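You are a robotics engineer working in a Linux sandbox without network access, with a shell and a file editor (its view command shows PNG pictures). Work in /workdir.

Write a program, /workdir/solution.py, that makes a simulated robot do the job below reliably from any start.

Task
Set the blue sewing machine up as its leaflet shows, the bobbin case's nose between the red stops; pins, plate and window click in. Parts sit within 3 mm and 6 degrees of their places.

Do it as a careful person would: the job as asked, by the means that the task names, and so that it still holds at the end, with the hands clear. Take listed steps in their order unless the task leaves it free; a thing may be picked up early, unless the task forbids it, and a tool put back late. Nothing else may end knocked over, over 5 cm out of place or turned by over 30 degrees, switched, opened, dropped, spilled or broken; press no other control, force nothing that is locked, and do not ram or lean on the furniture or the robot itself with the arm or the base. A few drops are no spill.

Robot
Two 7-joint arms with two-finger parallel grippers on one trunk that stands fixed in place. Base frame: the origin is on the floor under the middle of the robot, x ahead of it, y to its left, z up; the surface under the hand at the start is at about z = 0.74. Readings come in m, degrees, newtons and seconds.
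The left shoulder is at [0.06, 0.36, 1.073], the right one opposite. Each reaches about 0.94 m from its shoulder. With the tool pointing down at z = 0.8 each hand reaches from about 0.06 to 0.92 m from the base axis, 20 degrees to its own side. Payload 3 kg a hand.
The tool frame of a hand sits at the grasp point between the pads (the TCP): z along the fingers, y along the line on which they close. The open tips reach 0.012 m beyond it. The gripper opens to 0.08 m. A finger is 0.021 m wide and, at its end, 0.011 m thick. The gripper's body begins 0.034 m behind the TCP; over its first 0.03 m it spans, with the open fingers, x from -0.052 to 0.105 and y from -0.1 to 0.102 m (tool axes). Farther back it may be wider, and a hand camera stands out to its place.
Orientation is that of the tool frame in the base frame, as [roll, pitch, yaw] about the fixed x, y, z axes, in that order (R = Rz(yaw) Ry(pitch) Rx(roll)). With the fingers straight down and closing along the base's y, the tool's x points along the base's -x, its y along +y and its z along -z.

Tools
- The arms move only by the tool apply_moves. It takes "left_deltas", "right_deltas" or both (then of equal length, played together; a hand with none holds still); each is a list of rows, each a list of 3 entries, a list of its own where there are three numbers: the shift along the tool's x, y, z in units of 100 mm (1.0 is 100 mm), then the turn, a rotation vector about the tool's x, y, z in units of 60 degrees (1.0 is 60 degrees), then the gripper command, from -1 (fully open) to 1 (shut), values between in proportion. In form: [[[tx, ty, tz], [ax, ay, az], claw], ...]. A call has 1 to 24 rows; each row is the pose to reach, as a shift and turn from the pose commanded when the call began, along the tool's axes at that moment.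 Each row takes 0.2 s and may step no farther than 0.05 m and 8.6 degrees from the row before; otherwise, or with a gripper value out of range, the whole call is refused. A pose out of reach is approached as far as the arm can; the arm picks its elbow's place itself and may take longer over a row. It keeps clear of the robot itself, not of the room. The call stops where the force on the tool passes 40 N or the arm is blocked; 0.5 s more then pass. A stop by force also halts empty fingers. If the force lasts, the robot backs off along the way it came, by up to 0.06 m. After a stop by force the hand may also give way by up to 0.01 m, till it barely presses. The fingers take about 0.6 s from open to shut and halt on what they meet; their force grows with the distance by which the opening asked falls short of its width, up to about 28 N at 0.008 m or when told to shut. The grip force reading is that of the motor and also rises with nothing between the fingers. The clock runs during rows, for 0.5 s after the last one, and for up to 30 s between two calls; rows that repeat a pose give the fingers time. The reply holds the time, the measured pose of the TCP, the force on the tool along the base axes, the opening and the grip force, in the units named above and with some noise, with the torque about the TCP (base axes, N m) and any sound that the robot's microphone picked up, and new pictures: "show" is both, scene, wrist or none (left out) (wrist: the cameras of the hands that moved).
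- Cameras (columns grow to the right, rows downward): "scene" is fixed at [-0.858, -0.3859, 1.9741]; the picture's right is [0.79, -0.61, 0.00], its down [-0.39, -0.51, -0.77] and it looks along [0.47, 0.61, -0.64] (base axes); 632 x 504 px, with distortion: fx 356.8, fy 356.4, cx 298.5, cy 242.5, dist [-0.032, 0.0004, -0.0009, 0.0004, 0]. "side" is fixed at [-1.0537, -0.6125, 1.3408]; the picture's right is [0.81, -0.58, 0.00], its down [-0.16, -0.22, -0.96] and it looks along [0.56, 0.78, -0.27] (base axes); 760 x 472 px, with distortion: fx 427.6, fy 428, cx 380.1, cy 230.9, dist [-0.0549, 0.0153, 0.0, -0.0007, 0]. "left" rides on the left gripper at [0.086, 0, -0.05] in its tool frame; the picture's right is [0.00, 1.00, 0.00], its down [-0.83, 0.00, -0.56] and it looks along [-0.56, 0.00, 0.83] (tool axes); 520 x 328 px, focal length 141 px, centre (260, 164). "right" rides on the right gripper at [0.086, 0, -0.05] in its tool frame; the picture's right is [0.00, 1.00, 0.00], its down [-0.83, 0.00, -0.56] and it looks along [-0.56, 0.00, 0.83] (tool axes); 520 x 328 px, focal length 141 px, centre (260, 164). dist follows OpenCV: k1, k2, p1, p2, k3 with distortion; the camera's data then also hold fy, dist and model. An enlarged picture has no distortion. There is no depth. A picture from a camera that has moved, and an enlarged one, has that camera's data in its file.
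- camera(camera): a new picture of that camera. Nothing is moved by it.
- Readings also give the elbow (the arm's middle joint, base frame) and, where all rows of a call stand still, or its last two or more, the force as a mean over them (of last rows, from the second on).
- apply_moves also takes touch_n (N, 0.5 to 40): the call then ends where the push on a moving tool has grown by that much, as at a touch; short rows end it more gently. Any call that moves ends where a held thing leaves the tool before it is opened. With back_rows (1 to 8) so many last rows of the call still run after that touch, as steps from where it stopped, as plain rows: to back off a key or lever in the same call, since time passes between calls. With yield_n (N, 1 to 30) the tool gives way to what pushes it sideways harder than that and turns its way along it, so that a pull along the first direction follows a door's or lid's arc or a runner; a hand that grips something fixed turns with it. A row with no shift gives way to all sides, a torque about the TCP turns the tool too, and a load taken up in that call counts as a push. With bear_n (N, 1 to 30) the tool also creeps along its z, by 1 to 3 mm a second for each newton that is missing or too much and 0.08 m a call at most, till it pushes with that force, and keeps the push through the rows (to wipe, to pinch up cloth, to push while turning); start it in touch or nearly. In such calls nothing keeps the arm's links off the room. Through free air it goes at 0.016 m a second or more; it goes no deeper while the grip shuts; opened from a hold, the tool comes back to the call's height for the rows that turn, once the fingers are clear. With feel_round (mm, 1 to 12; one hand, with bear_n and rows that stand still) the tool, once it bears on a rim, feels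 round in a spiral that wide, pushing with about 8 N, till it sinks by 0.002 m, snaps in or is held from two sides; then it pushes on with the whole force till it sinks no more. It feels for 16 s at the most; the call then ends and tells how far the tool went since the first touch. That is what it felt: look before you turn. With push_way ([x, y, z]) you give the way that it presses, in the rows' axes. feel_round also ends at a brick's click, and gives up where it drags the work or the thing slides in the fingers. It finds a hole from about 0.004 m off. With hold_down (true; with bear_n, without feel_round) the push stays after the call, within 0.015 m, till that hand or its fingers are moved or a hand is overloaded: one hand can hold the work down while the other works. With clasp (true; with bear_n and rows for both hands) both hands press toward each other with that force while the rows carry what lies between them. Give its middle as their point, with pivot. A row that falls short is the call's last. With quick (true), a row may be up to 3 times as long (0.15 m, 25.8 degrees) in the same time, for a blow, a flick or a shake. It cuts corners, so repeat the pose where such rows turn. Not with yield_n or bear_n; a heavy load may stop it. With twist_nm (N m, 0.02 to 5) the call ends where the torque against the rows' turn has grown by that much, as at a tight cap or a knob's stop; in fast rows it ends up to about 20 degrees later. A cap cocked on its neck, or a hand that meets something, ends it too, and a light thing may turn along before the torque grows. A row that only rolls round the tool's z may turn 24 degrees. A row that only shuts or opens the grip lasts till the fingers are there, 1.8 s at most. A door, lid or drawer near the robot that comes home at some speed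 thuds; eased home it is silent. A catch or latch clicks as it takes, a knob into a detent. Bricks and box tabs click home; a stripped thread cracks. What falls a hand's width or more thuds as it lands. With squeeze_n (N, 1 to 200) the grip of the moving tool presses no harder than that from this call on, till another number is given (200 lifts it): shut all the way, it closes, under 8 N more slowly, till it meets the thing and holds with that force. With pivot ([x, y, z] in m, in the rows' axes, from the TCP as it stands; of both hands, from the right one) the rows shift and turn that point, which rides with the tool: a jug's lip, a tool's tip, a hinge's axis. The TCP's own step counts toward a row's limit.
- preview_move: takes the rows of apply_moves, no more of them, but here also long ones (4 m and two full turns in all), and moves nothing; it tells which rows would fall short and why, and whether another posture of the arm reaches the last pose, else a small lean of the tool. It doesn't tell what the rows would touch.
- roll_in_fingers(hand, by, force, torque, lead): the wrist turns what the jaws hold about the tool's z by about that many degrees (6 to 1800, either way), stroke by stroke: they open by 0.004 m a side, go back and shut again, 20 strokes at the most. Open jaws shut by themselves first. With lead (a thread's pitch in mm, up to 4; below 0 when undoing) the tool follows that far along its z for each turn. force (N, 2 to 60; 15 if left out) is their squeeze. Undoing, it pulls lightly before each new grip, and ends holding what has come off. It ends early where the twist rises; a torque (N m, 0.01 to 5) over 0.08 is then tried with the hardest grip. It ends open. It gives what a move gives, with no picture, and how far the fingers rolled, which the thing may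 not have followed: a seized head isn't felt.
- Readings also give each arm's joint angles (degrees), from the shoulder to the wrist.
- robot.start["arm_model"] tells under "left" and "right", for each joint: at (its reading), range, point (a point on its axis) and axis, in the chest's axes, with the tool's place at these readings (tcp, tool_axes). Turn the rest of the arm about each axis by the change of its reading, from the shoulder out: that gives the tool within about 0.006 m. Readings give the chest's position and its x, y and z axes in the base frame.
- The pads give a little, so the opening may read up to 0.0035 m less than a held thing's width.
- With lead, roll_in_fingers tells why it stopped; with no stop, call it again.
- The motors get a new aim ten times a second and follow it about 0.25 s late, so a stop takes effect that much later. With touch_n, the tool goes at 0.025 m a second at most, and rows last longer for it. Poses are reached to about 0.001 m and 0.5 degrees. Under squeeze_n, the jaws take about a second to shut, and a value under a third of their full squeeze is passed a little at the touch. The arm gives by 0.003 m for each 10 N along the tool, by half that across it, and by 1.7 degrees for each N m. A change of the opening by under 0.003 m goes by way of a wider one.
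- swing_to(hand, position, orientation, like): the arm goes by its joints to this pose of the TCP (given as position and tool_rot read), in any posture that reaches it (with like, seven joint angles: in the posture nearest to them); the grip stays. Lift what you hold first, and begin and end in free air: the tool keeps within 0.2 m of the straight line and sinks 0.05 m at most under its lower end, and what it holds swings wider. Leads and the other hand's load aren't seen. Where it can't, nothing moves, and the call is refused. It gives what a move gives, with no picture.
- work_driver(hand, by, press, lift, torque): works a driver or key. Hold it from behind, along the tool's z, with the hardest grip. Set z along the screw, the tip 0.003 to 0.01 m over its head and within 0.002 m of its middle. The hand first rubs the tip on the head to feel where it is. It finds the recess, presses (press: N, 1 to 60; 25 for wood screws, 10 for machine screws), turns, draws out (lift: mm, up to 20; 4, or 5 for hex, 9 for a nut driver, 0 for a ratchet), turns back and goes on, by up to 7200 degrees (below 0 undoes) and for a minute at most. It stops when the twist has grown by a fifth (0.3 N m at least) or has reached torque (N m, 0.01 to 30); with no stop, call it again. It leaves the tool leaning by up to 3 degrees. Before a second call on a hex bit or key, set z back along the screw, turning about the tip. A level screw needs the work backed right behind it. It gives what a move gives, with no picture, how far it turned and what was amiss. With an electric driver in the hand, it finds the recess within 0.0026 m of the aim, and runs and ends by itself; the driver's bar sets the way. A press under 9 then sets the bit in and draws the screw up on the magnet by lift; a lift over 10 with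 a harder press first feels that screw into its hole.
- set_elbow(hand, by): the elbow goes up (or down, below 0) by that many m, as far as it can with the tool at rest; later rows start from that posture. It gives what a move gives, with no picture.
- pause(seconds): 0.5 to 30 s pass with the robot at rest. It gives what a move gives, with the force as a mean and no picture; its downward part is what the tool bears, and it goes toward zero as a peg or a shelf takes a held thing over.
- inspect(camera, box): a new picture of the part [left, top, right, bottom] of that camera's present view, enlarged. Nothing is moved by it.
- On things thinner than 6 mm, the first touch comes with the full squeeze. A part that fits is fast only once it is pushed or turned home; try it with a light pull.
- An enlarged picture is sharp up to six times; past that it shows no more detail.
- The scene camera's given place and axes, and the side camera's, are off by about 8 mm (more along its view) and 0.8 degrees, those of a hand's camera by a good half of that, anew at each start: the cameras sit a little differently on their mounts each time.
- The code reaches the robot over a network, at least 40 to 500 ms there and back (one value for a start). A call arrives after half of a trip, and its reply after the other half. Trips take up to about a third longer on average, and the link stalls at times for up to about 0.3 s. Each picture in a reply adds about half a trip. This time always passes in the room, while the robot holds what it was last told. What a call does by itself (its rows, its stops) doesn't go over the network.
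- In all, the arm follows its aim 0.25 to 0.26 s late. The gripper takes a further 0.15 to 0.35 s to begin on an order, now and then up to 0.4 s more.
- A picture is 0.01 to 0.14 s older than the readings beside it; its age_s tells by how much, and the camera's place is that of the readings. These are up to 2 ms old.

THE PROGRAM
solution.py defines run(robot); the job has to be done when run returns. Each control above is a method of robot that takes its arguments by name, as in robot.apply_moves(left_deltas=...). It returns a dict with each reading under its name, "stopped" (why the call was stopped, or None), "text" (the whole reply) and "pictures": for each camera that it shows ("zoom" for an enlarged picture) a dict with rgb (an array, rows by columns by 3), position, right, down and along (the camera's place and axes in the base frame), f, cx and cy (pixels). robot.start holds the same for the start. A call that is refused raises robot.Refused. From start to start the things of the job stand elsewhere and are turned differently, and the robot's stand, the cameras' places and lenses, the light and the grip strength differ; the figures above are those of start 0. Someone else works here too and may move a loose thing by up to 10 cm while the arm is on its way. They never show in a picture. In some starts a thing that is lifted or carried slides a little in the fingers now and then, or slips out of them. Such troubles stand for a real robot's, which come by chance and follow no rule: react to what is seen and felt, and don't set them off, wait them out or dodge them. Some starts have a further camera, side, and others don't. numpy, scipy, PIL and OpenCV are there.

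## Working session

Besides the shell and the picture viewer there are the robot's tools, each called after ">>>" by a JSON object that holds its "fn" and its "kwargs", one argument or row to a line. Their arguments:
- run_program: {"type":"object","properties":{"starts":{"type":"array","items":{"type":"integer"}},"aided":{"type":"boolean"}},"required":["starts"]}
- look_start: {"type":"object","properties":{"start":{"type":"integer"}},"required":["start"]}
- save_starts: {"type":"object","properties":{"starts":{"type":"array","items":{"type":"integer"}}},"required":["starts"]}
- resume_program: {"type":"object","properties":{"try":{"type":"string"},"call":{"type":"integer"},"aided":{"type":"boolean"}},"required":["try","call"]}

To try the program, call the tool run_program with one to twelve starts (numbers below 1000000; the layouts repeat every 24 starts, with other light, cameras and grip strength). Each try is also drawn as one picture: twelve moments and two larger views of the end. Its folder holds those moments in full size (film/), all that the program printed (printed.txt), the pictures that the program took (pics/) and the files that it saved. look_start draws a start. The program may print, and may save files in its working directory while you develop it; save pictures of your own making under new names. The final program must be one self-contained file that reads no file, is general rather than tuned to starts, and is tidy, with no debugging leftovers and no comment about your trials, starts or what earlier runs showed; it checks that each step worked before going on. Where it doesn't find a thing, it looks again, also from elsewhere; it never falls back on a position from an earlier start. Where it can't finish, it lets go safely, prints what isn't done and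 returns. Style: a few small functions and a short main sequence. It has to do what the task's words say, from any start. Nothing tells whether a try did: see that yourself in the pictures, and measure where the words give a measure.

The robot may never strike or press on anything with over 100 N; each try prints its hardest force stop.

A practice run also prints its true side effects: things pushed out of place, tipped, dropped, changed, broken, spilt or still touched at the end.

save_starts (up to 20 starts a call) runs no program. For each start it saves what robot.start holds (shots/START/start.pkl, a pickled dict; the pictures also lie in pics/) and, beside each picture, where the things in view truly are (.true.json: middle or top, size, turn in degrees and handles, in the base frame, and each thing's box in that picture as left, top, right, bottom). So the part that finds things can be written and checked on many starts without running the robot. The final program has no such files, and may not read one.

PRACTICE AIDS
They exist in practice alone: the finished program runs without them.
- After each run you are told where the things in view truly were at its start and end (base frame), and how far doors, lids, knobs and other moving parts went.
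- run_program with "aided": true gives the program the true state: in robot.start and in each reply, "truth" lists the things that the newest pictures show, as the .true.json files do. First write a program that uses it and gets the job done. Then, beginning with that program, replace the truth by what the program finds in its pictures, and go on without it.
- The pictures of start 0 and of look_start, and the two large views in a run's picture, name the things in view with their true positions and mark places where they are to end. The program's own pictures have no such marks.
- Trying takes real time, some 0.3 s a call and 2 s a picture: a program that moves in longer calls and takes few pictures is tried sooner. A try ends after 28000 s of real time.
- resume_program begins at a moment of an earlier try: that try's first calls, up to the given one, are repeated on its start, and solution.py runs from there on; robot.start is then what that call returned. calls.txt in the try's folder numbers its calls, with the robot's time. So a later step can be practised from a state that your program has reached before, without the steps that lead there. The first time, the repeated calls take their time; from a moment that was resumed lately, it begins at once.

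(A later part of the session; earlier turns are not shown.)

View /workdir/v/a.png

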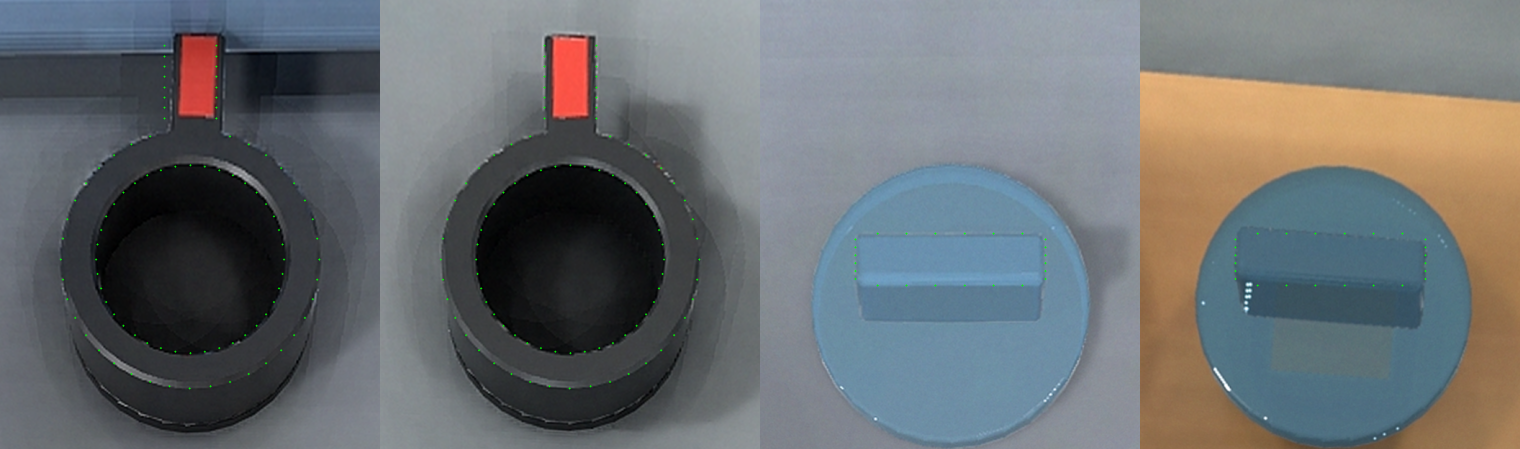

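```bash
cd /workdir; wc -l src/*.py; cat src/a_geo.py src/b_shapes.py
```

```text
  115 src/a_geo.py
  137 src/b_shapes.py
  187 src/c_vision.py
  189 src/d_arm.py
  112 src/e_find.py
  221 src/f_handle.py
   95 src/g_steps.py
   56 src/h_main.py
 1112 total
"""Sets the blue sewing machine up as its leaflet shows.

Lengths are in mm and angles in degrees; poses are 4 x 4 matrices in the base frame.
The left hand fits the parts of the bed, the right hand those of the top. Everything is found by
matching the outlines of the things' shapes to pictures from the hand cameras.
"""
from dataclasses import dataclass, field, replace
from functools import cached_property
from itertools import islice, product

import cv2
import numpy as np
from numpy.linalg import inv, norm
from scipy.ndimage import map_coordinates
from scipy.optimize import least_squares
from scipy.spatial.transform import Rotation


class Trouble(Exception):
    """A step did not work."""


# ---------------------------------------------------------------- poses and solids

def turn(vector):
    return cv2.Rodrigues(np.radians(np.array(vector, float)))[0]


def frame(xyz=(0, 0, 0), yaw=0, pitch=0, roll=0):
    pose = np.eye(4)
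    pose[:3, :3] = turn((0, 0, yaw)) @ turn((0, pitch, 0)) @ turn((roll, 0, 0))
    pose[:3, 3] = xyz
    return pose


def turn_vector(pose):
    return Rotation.from_matrix(pose[:3, :3]).as_rotvec(degrees=True)


def tool(xyz, yaw=0, tilt=0):
    """Pose of a hand whose fingers point down, tipped forward by tilt and then turned by yaw."""
    return frame(xyz, yaw, -tilt) @ np.diag([-1.0, 1.0, -1.0, 1.0])


def moved(pose, shift, spin=(0, 0, 0)):
    """The pose shifted along, and turned on the spot about, the base axes."""
    result = np.eye(4)
    result[:3, :3], result[:3, 3] = turn(spin) @ pose[:3, :3], pose[:3, 3] + shift
    return result


def raised(pose, height):
    return moved(pose, (0, 0, height))


def at(pose, points):
    return np.asarray(points, float) @ pose[:3, :3].T + pose[:3, 3]


def heading(pose):
    return np.degrees(np.arctan2(pose[1, 0], pose[0, 0]))


def unit(vectors):
    return vectors / (norm(vectors, axis=-1, keepdims=True) + 1e-9)


def box(x0, x1, y0, y1, z0, z1):
    """A solid is its middle, its half sizes and whether it is round."""
    return (x0 + x1) / 2, (y0 + y1) / 2, (z0 + z1) / 2, (x1 - x0) / 2, (y1 - y0) / 2, (z1 - z0) / 2, 0


def cylinder(r, z0, z1, x=0, y=0):
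    return x, y, (z0 + z1) / 2, r, r, (z1 - z0) / 2, 1


def distance(solids, points):
    """Signed distance of each point from the nearest of the solids."""
    nearest = np.full(points.shape[:-1], np.inf)
    for *middle, a, b, c, is_round in solids:
        x, y, z = np.moveaxis(abs(points - middle), -1, 0)
        gaps = np.array([np.hypot(x, y) - a, z - c] if is_round else [x - a, y - b, z - c])
        nearest = np.minimum(nearest, norm(np.maximum(gaps, 0), axis=0) + np.minimum(gaps.max(0), 0))
    return nearest


def skin(solids, spacing=13):
    """Points spread over the surfaces of the solids."""
    points = [np.empty((0, 3))]
    for *middle, a, b, c, is_round in solids:
        grid = np.array(list(product(*(np.linspace(-1, 1, int(2 * h / spacing) + 2) for h in (a, b, c)))))
        grid = grid[abs(grid).max(1) == 1]
        if is_round:
            grid[:, :2] = unit(grid[:, :2]) * abs(grid[:, :2]).max(1, keepdims=True)
        points.append(middle + grid * (a, b, c))
    return np.vstack(points)


def ring(r, z, x=0, y=0, count=40):
    """An edge is rows of a point and the edge's direction there."""
    angle = np.arange(count) * 2 * np.pi / count
    cos, sin, zero = np.cos(angle), np.sin(angle), np.zeros(count)
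    return np.c_[x + r * cos, y + r * sin, z + zero, -sin, cos, zero]


def line(start, end, count=12):
    way = np.subtract(end, start)
    return np.c_[start + np.linspace(0.12, 0.88, count)[:, None] * way, np.tile(unit(way), (count, 1))]


def rim(x0, x1, y0, y1, z, count=12):
    corners = [(x0, y0, z), (x1, y0, z), (x1, y1, z), (x0, y1, z)]
    return np.vstack([line(corners[i - 1], corners[i], count) for i in range(4)])


# ---------------------------------------------------------------- the things' shapes

@dataclass(eq=False)
class Shape:
    """A thing in its own axes, with the origin under its middle."""
    solids: list
    edges: list = field(default_factory=list)     # edges that show from above
    colours: list = field(default_factory=list)   # (colour, points that have it)
    flanks: list = field(default_factory=list)    # round walls: (radius, height, radius, height)
    period: int = 0                               # the turn after which it looks the same; 0 if round
    levels: tuple = (0,)                          # how high above the table it may lie

    @property
    def height(self):
        return max(solid[2] + solid[5] for solid in self.solids)

    @property
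    def radius(self):
        return max(max(abs(x) + a, abs(y) + b) for x, y, _, a, b, _, _ in self.solids)

    @cached_property
    def points(self):
        return skin(self.solids)

    @cached_property
    def slender_points(self):
        """Points on the parts that could pass between the points of another shape."""
        return skin([solid for solid in self.solids if max(solid[3:5]) < 8], 6)


def dots(r, z, x=0, y=0):
    return ring(r, z, x, y, 8)[:, :3]


def bobbin_shape(filling):
    return Shape([cylinder(10.2, 0, 11.7)], [ring(10.2, 11.6), ring(2.95, 11.5, count=16)],
                 [("grey", dots(9.5, 11.7)), (filling, ring(6.8, 11.2, count=17)[:, :3])])


ON_TRAY = (13, 0)
HOOK = Shape([cylinder(21, 0, 11)], [ring(20.95, 10.7), ring(15.3, 10.4), ring(20.8, 0.2)],
             [("grey", dots(18, 11)), ("grey", dots(5, 3))], [(21, 3, 21, 10)])
CASE = Shape([cylinder(15, 0, 11.5), box(14, 26, -3, 3, 7, 11.5)],
             [ring(14.93, 11.5)[2:-1], ring(10.85, 11.5), line((15, 3, 11.4), (26, 3, 11.4), 8),
              line((15, -3, 11.4), (26, -3, 11.4), 8)],
             [("dark", dots(13, 11.5)), ("red", dots(1, 11.5, 20.5))], [(15, 3, 15, 11)], 360)
WOUND_BOBBIN, BARE_BOBBIN = bobbin_shape("teal"), bobbin_shape("grey")
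PLATE = Shape([box(-26.5, 26.5, -41, 41, 0, 5)],
              [ring(17.66, 4.9), ring(13.85, 2.4), rim(-26.5, 26.5, -41, 41, 4.8)],
              [("grey", dots(22, 5)), ("grey", dots(5, 5, 0, 32)), ("grey", dots(5, 5, 0, -32))],
              period=180, levels=ON_TRAY)
WINDOW = Shape([cylinder(17, 0, 2.5), box(-3, 3, -11, 11, 0, 10)],
               [ring(16.93, 2.4), rim(-3, 3, -11, 11, 9.7, 6)], [("blue", dots(13, 2.5))],
               period=180, levels=ON_TRAY)
ATTACHMENT = Shape([box(-21, 21, -78, 78, 0, 52)], [rim(-21.15, 21.15, -77.9, 77.9, 52, 20)],
                   [("blue", rim(-15, 15, -70, 70, 52, 4)[:, :3])], period=180)
PIN = Shape([cylinder(4.5, 0, 14), cylinder(3, 0, 94)], [ring(4.5, 14, count=16)],
            [("grey", dots(0.5, 93))], [(3, 10, 3, 98)])
FELT = Shape([cylinder(23, 0, 4)], [ring(22.95, 3.8), ring(22.95, 0.2), ring(3.62, 3.8, count=24)],
             [("red", dots(19, 4)), ("red", dots(8, 4))], levels=ON_TRAY)
SPOOL = Shape([cylinder(14.5, 53.4, 56.2), cylinder(13.4, 0, 56), cylinder(14.5, 0.6, 3)],
              [ring(14.53, 56.2), ring(3.44, 56.2, count=20), ring(14.53, 53.4), ring(14.53, 0.6)],
              [("light", dots(9, 56.2))], [(13.4, 5, 13.4, 50)])
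CONE = Shape([cylinder(12.5, 0, 95.6), cylinder(14.3, 0, 85), cylinder(17, 0, 44), cylinder(20, 0, 4)],
             [ring(12.5, 95.6), ring(8.34, 95.6), ring(20, 0)], [("yellow", dots(10.4, 95.6))], [(19.4, 8, 14.7, 80)])
HOLDER = Shape([cylinder(16.6, 0, 3.5), cylinder(7.5, 0, 13)],
               [ring(16.65, 3.5), ring(7.52, 13, count=24), ring(3.84, 13, count=12)],
               [("dark", dots(14, 3.5)), ("dark", dots(5.5, 13))])
TRAY = Shape([box(-35, 35, -160, 160, 0, 8)], [rim(-35, 35, -160, 160, 8, 20)],
             [("wood", rim(-31, 31, -154, 154, 8, 6)[:, :3])], period=180)
PIN_BLOCK = Shape([box(-22, 22, -50, 50, 0, 20)],
                  [rim(-22, 22, -50, 50, 20), ring(5, 20, 0, 27.5, 12), ring(5, 20, 0, -27.5, 12)],
                  [("wood", rim(-17, 17, -45, 45, 20, 4)[:, :3])], period=180)

# The machine's x axis points to its back and its y axis to its needle end.
WELL, PEGS, WINDER = (-18, 105), (-72.5, 75.3), (39.2, -128)
LEFT_HOLE, RIGHT_HOLE = (52, 20), (52, -60)
BASE_TOP, WELL_FLOOR, LEDGE, BED_TOP, MACHINE_TOP = 18, 47, 66.5, 71.5, 240
MACHINE_SOLIDS = [
    box(-97, 97, -166, 166, 0, BASE_TOP), box(-97, 97, -166, -9, 0, BED_TOP),              # base
    box(-50, -45, -9, 160, 0, BED_TOP), box(9, 75, -9, 160, 0, BED_TOP),                   # bed around the well
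    box(-50, 9, -9, 63.4, 0, BED_TOP), box(-50, 9, 146.6, 160, 0, BED_TOP),
    box(-50, 9, 60, 67, 0, LEDGE), box(-50, 9, 143, 150, 0, LEDGE),
    box(15, 85, -162, -45, 0, 230), box(15, 85, 78, 163, 125, 230),                        # pillar, head
    box(14, 86, -165, 167, 190, MACHINE_TOP), box(16, 50, 94, 114, 70, 125),               # arm, needle
    box(-12, 15, -140, -84, 107, 163), box(10, 90, -190, -160, 145, 225),                  # dial, handwheel
    box(4, 15, 102, 108, 195, 215), cylinder(6, 230, 254, 45, 105),                        # thread guides
    cylinder(3, 230, 258, *WINDER), cylinder(5, 230, 253, 38, -147)]                       # winder, its stop
MACHINE = Shape(MACHINE_SOLIDS,
                [rim(14, 86, -165, 167, MACHINE_TOP - 1, 16), rim(-45, 9, 63.4, 146.6, BED_TOP, 6),
                 line((-50, -9, BED_TOP), (-50, 160, BED_TOP)), line((-50, -9, BED_TOP), (15, -9, BED_TOP), 6),
                 line((-97, -166, BED_TOP), (-97, -9, BED_TOP)), line((-97, -9, BASE_TOP), (-97, 166, BASE_TOP))],
                [("blue", rim(-85, -30, -150, -25, BED_TOP, 4)[:, :3]), ("dark", dots(12, BED_TOP, *WELL)),
                 ("blue", line((-85, 0, BASE_TOP), (-85, 160, BASE_TOP))[:, :3]),
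                 ("light", rim(-40, 0, 5, 50, BED_TOP, 3)[:, :3])], period=360)
MACHINE_HOLES = Shape(MACHINE_SOLIDS, [ring(4.77, MACHINE_TOP, *LEFT_HOLE), ring(4.77, MACHINE_TOP, *RIGHT_HOLE)])
UNKNOWN = Shape([box(-200, 280, 170, 650, 0, 102)])     # where parts may stand before they have been seen
LEAFLET = Shape([box(280, 380, 210, 590, 0, 270)])

BODY = [box(-32, 32, -102, 102, -125, -34), box(-52, -25, -20, 20, -84, -44), cylinder(44, -170, -112),
        box(72, 108, -22, 22, -86, -50), box(25, 80, -8, 8, -98, -72)]


def fingers(opening):
    """Points on the two tapering fingers."""
    return np.array([(x, side * (opening / 2 + share * min(26, 18.3 - 0.32 * z)), z) for x, side, share, z
                     in product((-10.5, 0, 10.5), (-1, 1), (0, 0.5, 1), (12, 7, 2, -4, -14, -24, -34))])


@dataclass
class Hold:
    """How a thing is held. A way to do so is a yaw, a tilt and an offset of the hand."""
    width: float
    height: float                 # of the fingers' lowest corner above the thing's bottom
    tilts: tuple                  # the best first; below 0 the camera is on the upper side
    yaws: tuple = tuple(range(0, 360, 15))
    offsets: tuple = ((0, 0),)    # of the tips from the thing's middle, in the hand's level axes
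    gap: float = 5                # between each open finger and the thing
    edge: float = 6               # how far toward the tips' lower edge a tilted hand holds it

    def grip(self, yaw, tilt, offset=(0, 0)):
        """The thing's pose in the tool's axes."""
        edge = self.edge * np.clip(tilt / 24, -1, 1)
        height = self.height + (10.5 - abs(edge)) * abs(np.sin(np.radians(tilt)))
        return inv(frame(yaw=yaw) @ tool((*offset, height), 0, tilt) @ frame((-edge, 0, -12)))


@dataclass(eq=False)
class Thing:
    name: str
    shape: Shape
    pose: np.ndarray = None       # None while its place is not known

    def distance(self, points):
        return distance(self.shape.solids, at(inv(self.pose), points))
```

```bash
cd /workdir; cat src/c_vision.py src/d_arm.py
```

```text
# ---------------------------------------------------------------- vision

CAMERA = frame((86, 0, -50), 90, 0, -34.25)     # in the tool's axes


class View:
    """A picture from a hand at that pose. mount is the camera's shift and turn from its stated place."""

    def __init__(self, picture, hand, mount):
        self.hand = hand
        self.focal, self.middle = picture["f"], np.array([picture["cx"], picture["cy"]]) - 0.5
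        self.rgb = cv2.GaussianBlur(picture["rgb"].astype(np.float32), (0, 0), 0.8)
        self.size = np.array(self.rgb.shape[1::-1])
        self.remount(mount)

    def remount(self, mount):
        self.pose = self.hand @ CAMERA @ moved(np.eye(4), mount[:3], mount[3:])
        self.eye = self.pose[:3, 3]

    def project(self, points):
        seen = (points - self.eye) @ self.pose[:3, :3]
        return self.middle + self.focal * seen[..., :2] / np.maximum(seen[..., 2:], 1)

    def scale(self, point):
        """Pixels per mm at a point."""
        return self.focal / max((point - self.eye) @ self.pose[:3, 2], 20)

    def inside(self, pixels):
        return ((pixels > 2) & (pixels < self.size - 3)).all(-1)

    def read(self, image, points, shifts):
        """The image's value at each of the points after each of the shifts; zero outside the picture."""
        start, shifts = np.float32((points - self.eye) @ self.pose[:3, :3]), np.float32(shifts @ self.pose[:3, :3])
        zoom = self.focal / np.maximum(start[:, 2] + shifts[:, 2:], 1)
        column, row = (np.clip((start[:, k] + shifts[:, k, None]) * zoom + float(self.middle[k] + 1.5),
                               0, int(self.size[k] + 1)).astype(np.int32) for k in (0, 1))
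        return np.pad(image, 1)[row, column]

    def normals(self, points, directions):
        along = unit(self.project(points + 0.1 * directions) - self.project(points))
        return along[..., ::-1] * (1, -1)

    @cached_property
    def colours(self):
        """Masks of the pixels of each colour, taking the greyest part of the picture for white balance."""
        logs = np.log(self.rgb + 6)
        sample = logs[::4, ::4].reshape(-1, 3)
        grey = sample[(np.ptp(sample, axis=1) < 0.25) & (sample[:, 1] > 3.7)]
        r, g, b = np.moveaxis(logs - (np.median(grey, 0) if len(grey) > 50 else 4.7), -1, 0)
        plain = (abs(r - g) < 0.2) & (abs(b - g) < 0.2)
        return {"red": r - g > 0.6, "teal": g - r > 0.2, "yellow": g - b > 0.6, "blue": b - r > 0.17,
                "wood": (r - g > 0.15) & (r - g < 0.6) & (g - b > 0.2), "dark": (g < -0.35) & (r - g < 0.4),
                "grey": plain & (g > -0.75), "light": plain & (g > -0.25)}

    def grain(self, blur):
        """Direction of the edges as a complex image of doubled angles, near 1 in size on any clear edge."""
        logs = cv2.GaussianBlur(np.log(self.rgb + 12), (0, 0), 0.6 * blur)
        slope = ((cv2.Sobel(logs, -1, 1, 0) + 1j * cv2.Sobel(logs, -1, 0, 1)) ** 2).sum(2)
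        return slope / (abs(slope) + 12 * np.median(abs(slope)) + 1e-6)

    def edges_near(self, points, directions, reach):
        """The strongest edge within reach of each point: its pixel, its normal and whether there is one."""
        pixels, normals = self.project(points), self.normals(points, directions)
        span = max(2.0, reach * self.scale(points.mean(0)))
        steps = np.arange(-span - 1, span + 1.01, 0.5)
        across = pixels[:, None] + steps[:, None] * normals[:, None]
        strip = across + np.multiply.outer((-1.5, 0, 1.5), normals[:, None, ::-1] * (1, -1))
        shades = np.log(12 + np.stack([map_coordinates(self.rgb[..., k], [strip[..., 1], strip[..., 0]], order=1,
                                                       mode="nearest").mean(0) for k in range(3)], -1))
        slope = norm(shades[:, 2:] - shades[:, :-2], axis=2)
        peak = np.clip(slope.argmax(1), 1, slope.shape[1] - 2)
        before, top, after = (slope[np.arange(len(points)), peak + k] for k in (-1, 0, 1))
        offset = steps[peak + 1] + 0.25 * np.clip((before - after) / (before - 2 * top + after - 1e-9), -2, 2)
        found = (top > 0.03) & (top >= before) & (top >= after) & self.inside(pixels)
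        return pixels + offset[:, None] * normals, normals, found


def unhidden(points, eye, things):
    """Which of the points no thing hides from the eye."""
    rays = points[:, None] + np.geomspace(1.5, 200, 30)[:, None] * unit(eye - points)[:, None]
    rays = np.where((norm(rays - points[:, None], axis=2) < norm(eye - points, axis=1)[:, None])[..., None], rays, eye)
    return np.all([thing.distance(rays).min(1) > -0.4 for thing in things], axis=0)


def outline(view, shape, pose, others=()):
    """The edges of a shape at that pose that the view shows, in the shape's own axes."""
    x, y, _ = at(inv(pose), view.eye)
    edges = list(shape.edges)
    for (r0, z0, r1, z1), side in product(shape.flanks, (-1, 1)):
        angle = np.arctan2(y, x) + side * np.arccos(min(1, r0 / np.hypot(x, y)))
        out = np.array([np.cos(angle), np.sin(angle)])
        edges.append(line((*r0 * out, z0), (*r1 * out, z1), int(np.clip(abs(z1 - z0) / 2, 5, 30))))
    edges = np.vstack(edges)
    return edges[unhidden(at(pose, edges[:, :3]), view.eye, [Thing("", shape, pose), *others])]


def search(view, shape, centre, spans, yaws=(0,), step=1.5, count=3, others=(), axes=None):
    """The best few poses for the shape on a grid of shifts (spans, along the axes or those of centre) and turns."""
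    grid = np.stack(np.meshgrid(*(np.arange(-(s // step), s // step + 1) * step for s in spans)), -1)
    grid = grid.reshape(-1, 3) @ (centre if axes is None else axes)[:3, :3].T
    grain = view.grain(max(1.0, 0.6 * step * view.scale(centre[:3, 3])))
    masks = [(view.colours[name], points) for name, points in shape.colours]
    found = np.empty((0, 5))
    for yaw in yaws:
        pose, shifts, tint = centre @ frame(yaw=yaw), grid, np.ones(len(grid))
        for mask, points in masks:
            tint = tint * np.minimum(1, 3 * view.read(mask, at(pose, points), shifts).mean(1))
            shifts, tint = shifts[tint > 0.5], tint[tint > 0.5]
        if len(shifts):
            pose, shifts = moved(pose, np.median(shifts, 0)), shifts - np.median(shifts, 0)
            edges = outline(view, shape, pose, others)
            for some, keep in ((edges[::5], 3000), (edges, 300)) if len(edges) else ():
                points = at(pose, some[:, :3])
                normals = view.normals(points, some[:, 3:] @ pose[:3, :3].T) @ (1, -1j)
                score = (view.read(grain, points, shifts) @ normals ** 2).real * tint / len(some)
                best = np.argsort(-score)[:keep]
                shifts, tint, score = shifts[best], tint[best], score[best]
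            if len(edges):
                found = np.r_[found, np.c_[score, pose[:3, 3] + shifts, np.full(len(score), yaw)]]
    poses = []
    while len(found) and len(poses) < count:
        _, *place, yaw = found[found[:, 0].argmax()]
        poses.append(moved(centre @ frame(yaw=yaw), place - centre[:3, 3]))
        found = found[norm(found[:, 1:4] - place, axis=1) > 4 * step]
    return poses


def match(view, shape, pose, reach, others=()):
    """Ties the shape's outline to the picture's edges. Gives the misfit in mm as a function of the pose."""
    edges = outline(view, shape, pose, others)
    edges = edges[view.inside(view.project(at(pose, edges[:, :3])))]
    if len(edges) < 10:
        return lambda trial: np.full(10, 9.0)
    points = at(pose, edges[:, :3])
    pixels, normals, found = view.edges_near(points, edges[:, 3:] @ pose[:3, :3].T, reach)
    scale = view.scale(points.mean(0))
    return lambda trial: np.where(found, ((view.project(at(trial, edges[:, :3])) - pixels) * normals).sum(1) / scale, 9)


def refine(views, shape, pose, slack, others=(), reaches=(1.5, 0.8, 0.6), axes=None):
    """Fits the pose to the views. slack: how far it may be off along and about the axes or its own (0: held)."""
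    axes = pose if axes is None else axes
    within = inv(axes) @ pose

    def varied(change):
        change = change * slack
        return axes @ moved(np.eye(4), change[:3], change[3:]) @ within

    change = np.zeros(6)
    for reach in reaches:
        misfits = [match(view, shape, varied(change), reach, others) for view in views]
        change = least_squares(lambda c: np.concatenate([m(varied(c)) for m in misfits] + [0.3 * c]), change,
                               loss="cauchy", f_scale=0.2, max_nfev=25).x
    return varied(change)


def agreement(view, shape, pose, others=()):
    """How well the picture's edges run along the shape's outline, from 0 to 1."""
    edges = outline(view, shape, pose, others)
    points = at(pose, edges[:, :3])
    normals = view.normals(points, edges[:, 3:] @ pose[:3, :3].T) @ (1, -1j)
    grain = view.grain(max(1.0, 0.4 * view.scale(pose[:3, 3])))
    return (view.read(grain, points, np.zeros((1, 3)))[0] @ normals ** 2).real / max(len(edges), 15)


def fit_mount(views, shape, pose):
    """The camera mount and the shape's pose that best explain all views, and the typical misfit."""
    matches = []
    for view in views:
        for guess in search(view, shape, pose, (14, 14, 0), count=1):
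            guess = refine([view], shape, guess, (9, 9, 9, 0, 0, 3))
            if agreement(view, shape, guess) > 0.6:
                matches.append((view, match(view, shape, guess, 0.6)))
    if len(matches) < 4:
        raise Trouble("the machine shows in too few pictures")

    def misfit(x):
        for view, _ in matches:
            view.remount(x[:6])
        return np.concatenate([m(moved(pose, x[6:9], (0, 0, x[9]))) for _, m in matches] + [x[:6] / (8, 8, 8, 1, 1, 1)])

    x = np.zeros(10)
    for scale in (2, 0.2):
        x = least_squares(misfit, x, loss="cauchy", f_scale=scale).x
    return x[:6], moved(pose, x[6:9], (0, 0, x[9])), np.median(abs(misfit(x)))


# ---------------------------------------------------------------- an arm

BODY_POINTS = skin(BODY)
REACH = 712                                         # from the shoulder to the wrist


class Arm:
    def __init__(self, robot, side, things):
        self.robot, self.side, self.things = robot, side, things
        self.sign = 1 if side == "left" else -1
        self.shoulder = 1000 * np.add(robot.start["arm_model"][side]["point"][0], robot.start["chest position"])
        self.focal, self.mount = robot.start["pictures"][side]["f"], np.zeros(6)
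        self.held, self.grip = None, None           # the thing in the fingers and its pose in the tool's axes
        self.other, self.clicks = None, 0
        self.note(robot.start)
        self.opening = 80

    def note(self, reply):
        roll, pitch, yaw = reply[self.side + "_tool_rot"]
        self.pose = frame(1000 * np.array(reply[self.side + "_position"]), yaw, pitch, roll)
        self.width, self.joints = 1000 * reply[self.side + "_gripper_width"], reply[self.side + "_joint angles"]
        if self.held:
            self.held.pose = self.pose @ self.grip

    def rows(self, poses):
        rows, spin, claw = [], np.zeros(3), float(np.clip(1 - self.opening / 40, -1, 1))
        for step in inv(self.pose) @ np.array(poses):
            short = turn_vector(step)
            spin = min(short, short - 360 * unit(short), key=lambda way: norm(way - spin))
            rows.append([(step[:3, 3] / 100).tolist(), (spin / 60).tolist(), claw])
        return {self.side + "_deltas": rows}

    def play(self, poses, **options):
        """Runs through the poses. Gives why it stopped, or None."""
        for first in range(0, len(poses), 24):
            reply = self.robot.apply_moves(**self.rows(poses[first:first + 24]), show="none", **options)
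            self.note(reply)
            self.clicks += "snap" in reply["text"]
            if self.held and "left the tool" in reply["text"]:
                name, self.held = self.held.name, None
                raise Trouble(f"the {name} slipped out of the fingers")
            if reply["stopped"] or "out of reach" in reply["text"] and norm((self.pose - poses[first:first + 24][-1])[:3, 3]) > 3:
                return reply["stopped"] or "out of reach"

    def split(self, pose):
        """An orientation as the lean of the fingers and a yaw within the range of the last joint."""
        axis = np.cross((0, 0, -1), pose[:3, 2])
        lean = unit(axis) * np.degrees(np.arccos(np.clip(-pose[2, 2], -1, 1)))
        least = -225 if self.sign > 0 else -135
        return np.r_[lean, (heading(moved(pose, 0, -lean) @ tool(0)) - least) % 360 + least]

    def between(self, waypoints, step=35, angle=7.5):
        """Poses along straight lines through the waypoints, without the first."""
        poses = []
        for start, end in zip(waypoints, waypoints[1:]):
            a, b = np.r_[start[:3, 3], self.split(start)], np.r_[end[:3, 3], self.split(end)]
            count = int(max(norm((b - a)[:3]) / step, 1.1 * norm((b - a)[3:]) / angle)) + 1
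            poses += [moved(tool(x[:3], x[6]), 0, x[3:6]) for x in np.linspace(a, b, count + 1)[1:]]
        return poses

    def go(self, *waypoints, step=35):
        poses = self.between([self.pose, *waypoints], step)
        stopped = self.play(poses + poses[-1:])
        if stopped:
            raise Trouble(f"the {self.side} hand was stopped: {stopped}")

    def settle(self, goal, within=0.35, tries=4):
        """Comes to the goal closely: a dying wiggle frees the joints from their friction."""
        for _ in range(tries):
            if norm((self.pose - goal)[:3, 3]) < within:
                return
            sizes = np.linspace(1, 0, 9) * (-1) ** np.arange(9)
            self.play([moved(goal, s * np.array([1.3, 1.3, 0.6]), s * np.full(3, 0.4)) for s in sizes])

    def touch(self, goal, force, step=1.0):
        """Moves slowly toward the goal. Tells whether it met that force on the way."""
        return self.play(self.between([self.pose, goal], step), touch_n=force) is not None

    def feel_round(self, width, force):
        """Bears down and feels round in a spiral until the held thing sinks."""
        self.play([self.pose] * 3, bear_n=force, feel_round=width, push_way=(-self.pose[2, :3]).tolist())

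    def set_opening(self, opening, squeeze=200):
        self.opening = opening
        self.play([self.pose] * 2, squeeze_n=squeeze)

    def wrist(self, pose):
        hub = at(pose, (0, 0, -207))
        back = self.shoulder - hub
        return hub, hub + 88 * unit(back - pose[:3, 2] * (back @ pose[:3, 2]))

    def spare_reach(self, pose):
        """How far the arm is from being stretched, or from the end of its wrist's joints."""
        wrist = self.wrist(pose)[1] - self.shoulder
        length, level = norm(wrist), norm(wrist[:2])
        if length > REACH:
            return REACH - length
        slope = np.degrees(np.arctan2(-wrist[2], level) + np.arccos((length ** 2 + 47600) / (786 * length))) + 12
        forward = np.degrees(np.arctan2(pose[:2, 2] @ wrist[:2] / level, -pose[2, 2]))
        spin = self.sign * (self.split(pose)[3] - np.degrees(np.arctan2(wrist[1], wrist[0])))
        return min(REACH - length, 3 * (120 - slope - forward), 2 * (108 - spin), 2 * (spin + 198))

    def clearance(self, pose, opening=None, ignore=(), load=None):
        """The least distance of hand, forearm and load (a thing and its grip) from everything else."""
        held, grip = load or (self.held, self.grip)
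        tips = fingers(self.width if opening is None else opening)
        points = at(pose, np.vstack([BODY_POINTS, tips] + ([at(grip, held.shape.points)] if held else [])))
        hub, wrist = self.wrist(pose)
        joints = [hub, wrist] + [wrist + d * unit(self.shoulder - wrist + (0, 0, 120)) for d in (40, 80, 120, 160)]
        table = self.things[0].pose[2, 3]
        least = points[:len(BODY_POINTS), 2].min() - table
        points, radii = np.vstack([points, joints]), np.r_[np.zeros(len(points)), np.full(len(joints), 54)]
        for thing in self.things:
            if thing.pose is not None and thing is not held and thing not in ignore:
                if thing.distance(pose[:3, 3]) < 330:
                    least = min(least, (thing.distance(points) - radii).min(),
                                distance(BODY, at(inv(pose) @ thing.pose, thing.shape.slender_points)).min(initial=99))
        return least

    def routes(self, goal):
        """Ways to the goal, the shortest first: straight, or up, across and down, nearer to the robot if need be."""
        table, routes = self.things[0].pose[2, 3], [[goal]]
        for height, back in product((60, 120, 200, 300, 380, 440), (0, 70, 150)):
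            ends = [raised(pose, max(0, table + height - pose[2, 3])) for pose in (self.pose, goal)]
            drawn = [moved(pose, back * unit((self.shoulder - pose[:3, 3]) * (1, 1, 0))) for pose in ends]
            routes.append([ends[0], *drawn, ends[1], goal] if back else [*ends, goal])
            if back:
                routes.append([*drawn, goal])
        return sorted(routes, key=lambda r: norm(np.diff([p[:3, 3] for p in [self.pose, *r]], axis=0), axis=1).sum())

    def clear_routes(self, goal):
        """The routes that keep their distance from everything, the generous ones first."""
        ends = [(pose[:3, 3], self.clearance(pose)) for pose in (self.pose, goal)]

        def is_clear(pose, most, widening):
            need = min([most] + [gap - 2 + widening * norm(pose[:3, 3] - end) for end, gap in ends])
            return self.spare_reach(pose) > -8 and self.clearance(pose) > need

        if ends[1][1] > 0 and self.spare_reach(goal) > -8:
            for margins, route in product(((25, 0.1), (8, 0)), self.routes(goal)):
                if all(is_clear(pose, *margins) for pose in self.between([self.pose, *route], 20, 12)):
                    yield route

    def travel(self, goal, then=(), untwist=True):
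        """Goes to the goal by a clear way, if there is one and the arm can go on to the later poses."""
        route = None
        for route in islice(self.clear_routes(goal), 2):
            rows = self.between([self.pose, *route, *then], 400, 45)
            if "short" not in self.robot.preview_move(**self.rows(rows[:24]))["text"]:
                self.go(*[b for a, b in zip([self.pose] + route, route) if abs(a - b).max() > 1e-6] or [goal])
                return True
        if route and untwist and self.is_twisted():
            self.park()
            return self.travel(goal, then, False)
        return False

    def reach(self, goal, then=(), untwist=True):
        if not self.travel(goal, then, untwist):
            raise Trouble(f"the {self.side} hand has no clear way to {goal[:3, 3].round()}")

    def is_twisted(self):
        return max(abs(self.joints[2]), abs(self.joints[4])) > 30

    def park(self):
        """Goes to the resting place, where the upper arm stands upright and can be turned back."""
        rest = tool((570, 430 * self.sign, self.things[0].pose[2, 3] + 400))
        if norm(self.pose - rest) > 10:
            self.travel(rest, untwist=False) or self.reach(moved(self.pose, (rest - self.pose)[:3, 3]), untwist=False)
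        if self.is_twisted() or norm(self.pose - rest) > 10:
            self.note(self.robot.swing_to(hand=self.side, position=(rest[:3, 3] / 1000).tolist(),
                                          orientation=[180, 0, 180], like=[0, 0, 0, 115, 0, 65, 0]))

    def look(self, point, radius):
        """An enlarged picture of what lies within radius of the point."""
        x, y, depth = at(inv(self.pose @ CAMERA), point) - self.mount[:3]
        scale = self.focal / max(depth, 20)
        middle, half = (260, 164) + scale * np.array([x, y]), max(scale * radius, 20)
        half = np.minimum(np.array([520 / 328, 1]) * half, (260, 164))
        middle = np.clip(middle, half, (520, 328) - half)
        window = [int(round(v)) for v in (*middle - half, *middle + half)]
        return View(self.robot.inspect(camera=self.side, box=window)["pictures"]["zoom"], self.pose, self.mount)


def viewpoint(point, away, yaw, tilt, lean):
    """The hand's pose from which its camera sees the point that far away and lean degrees off its axis."""
    pose = tool((0, 0, 0), yaw, tilt)
    return moved(pose, point - at(pose @ CAMERA @ frame(roll=-lean), (0, 0, away)))
```

```bash
cd /workdir; cat src/e_find.py
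```

```text
# ---------------------------------------------------------------- finding things

PARTS = {"left felt": FELT, "right felt": FELT, "plate": PLATE, "cone": CONE, "attachment": ATTACHMENT,
         "pin block": PIN_BLOCK, "bobbin case": CASE, "spool": SPOOL, "window": WINDOW, "wound bobbin": WOUND_BOBBIN,
         "hook": HOOK, "bare bobbin": BARE_BOBBIN, "spool holder": HOLDER}     # the most striking first
# Viewpoints as (distance, yaw, tilt, lean).
HOLE_VIEWS = [(250, 0, -10, -15), (220, 50, -10, -25), (250, 80, 10, 0), (160, 20, 25, -30), (135, 10, 0, 12),
              (220, -40, 0, -5), (300, 0, 30, 0)]
FELT_VIEWS = [(330, 0, 20, 0), (260, -40, 0, -5), (280, -75, -10, -25), (170, -20, 0, -20), (300, 0, -20, 0),
              (250, 50, -10, -25), (280, 80, 10, 0), (170, 30, 10, -32)]


def find_machine(arm):
    """The machine's rough pose, from the hand's whole picture."""
    for shift in ((0, 0, 0), (-60, 0, 60), (0, 100, 0), (0, -200, 0)):
        arm.go(moved(arm.pose, shift))
        view = View(arm.robot.camera(camera=arm.side)["pictures"][arm.side], arm.pose, arm.mount)
        for pose in search(view, MACHINE, frame((700, -200, 740)), (200, 250, 0), range(-20, 21, 5), 5, 1):
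            return refine([view], MACHINE, pose, (10, 10, 0, 0, 0, 5), reaches=(6, 4, 3))
    raise Trouble("the machine was not found")


def calibrate(arm, shape, pose, point, radius, viewpoints):
    """Looks at a shape from many sides, to learn both its pose and the camera's mount."""
    target = at(pose, point)
    views = [arm.look(target, radius) for away, yaw, tilt, lean in viewpoints
             if arm.travel(viewpoint(target, away, yaw, tilt, lean))]
    arm.mount, pose, misfit = fit_mount(views, shape, pose)
    print(arm.side, len(views), arm.mount.round(2), pose[:3, 3].round(2), round(heading(pose), 2), misfit)
    return pose


def overview(arm, point, radius):
    """A picture of the table around the point, from as nearly above as the arm can get."""
    x, y, _ = point - arm.shoulder
    for tilt, lean in ((-10, -10), (0, -10), (0, 0), (10, 0), (20, 0)):
        if arm.travel(viewpoint(point, 370, np.degrees(np.arctan2(y, x)) / 2, tilt, lean)):
            return arm.look(point, radius)


def is_taken(place, thing, things):
    """Whether another thing is known to stand at that place."""
    return any(other.distance(np.r_[place[:2], other.pose[2, 3] + 2]) < 3 for other in things
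               if other is not thing and other.pose is not None and other.shape not in (TRAY, UNKNOWN))


def spot(sights, thing, things, span):
    """The pose of the thing within span of the point of one of the sights (a view and a point), or None."""
    shape, best = thing.shape, (0.6, None)
    step = 1.5 if shape.radius < 30 else 2.5
    yaws = np.arange(0, shape.period or 1, np.degrees(2 * step / max(shape.radius, 25)))
    for (view, point), level in product(sights, shape.levels):
        centre = frame((*point[:2], things[0].pose[2, 3] + level))
        for pose in search(view, shape, centre, (span, span, 0), yaws, step, 4):
            if not is_taken(pose[:3, 3], thing, things):
                pose = refine([view], shape, pose, (3, 3, 0, 0, 0, 5 * bool(shape.period)), reaches=(1.3 * step, 1, 0.8))
                best = max(best, (agreement(view, shape, pose) + level / 100, pose), key=lambda item: item[0])
    print("spot", thing.name, round(best[0], 2))
    return best[1]


def survey(arm, tiles=((-75, 230), (95, 230), (95, 490), (-75, 490))):
    """Pictures of the table beside the machine, each with the point in its middle."""
    points = [at(arm.things[0].pose, (x, y, 0)) for x, y in tiles]
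    return [(view, point) for point in points if (view := overview(arm, point, 125))]


def find_parts(left, right):
    """Finds the machine and the parts, and learns the cameras' mounts. Gives the things by name."""
    things = left.things
    machine = Thing("machine", MACHINE, find_machine(right))
    unknown = Thing("unknown", UNKNOWN, machine.pose)
    things += [machine, Thing("leaflet", LEAFLET, machine.pose), unknown]
    left.park()
    machine.pose = calibrate(right, MACHINE_HOLES, machine.pose, (52, -20, MACHINE_TOP), 45, HOLE_VIEWS)
    right.park()
    sights = survey(left)
    calibrate(left, FELT, spot(sights, Thing("felt", FELT), things, 160), (0, 0, 4), 30, FELT_VIEWS)
    for view, _ in sights:
        view.remount(left.mount)
    things.remove(unknown)
    for name, shape in PARTS.items():
        things.append(Thing(name, shape))
        things[-1].pose = spot(sights, things[-1], things, 160)
    named = {thing.name: thing for thing in things}
    plate = named["plate"].pose
    side = np.sign(at(inv(plate), named["window"].pose[:3, 3])[1])
    things.append(Thing("tray", TRAY, plate @ frame((0, 90 * side, -13))))
    for name, y in (("left pin", 27.5), ("right pin", -27.5)):
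        things.append(Thing(name, PIN, named["pin block"].pose @ frame((0, y, 6))))
    return {thing.name: thing for thing in things}


def find_again(arm, thing):
    """Looks for a thing around the place where it last was, and then all over the table."""
    things, last = arm.things, thing.pose
    left, right = sorted((arm, arm.other), key=lambda a: -a.sign)
    if thing.shape is PIN:
        return
    thing.pose = None
    if last is not None:
        point = np.r_[last[:2, 3], things[0].pose[2, 3]]
        for looker in sorted((left, right), key=lambda a: norm(a.shoulder - point)):
            looker.other.park()
            if view := overview(looker, point, 115):
                thing.pose = spot([(view, point)], thing, things, 140)
                break
    if thing.pose is None:
        right.park()
        thing.pose = spot(survey(left), thing, things, 160)
```

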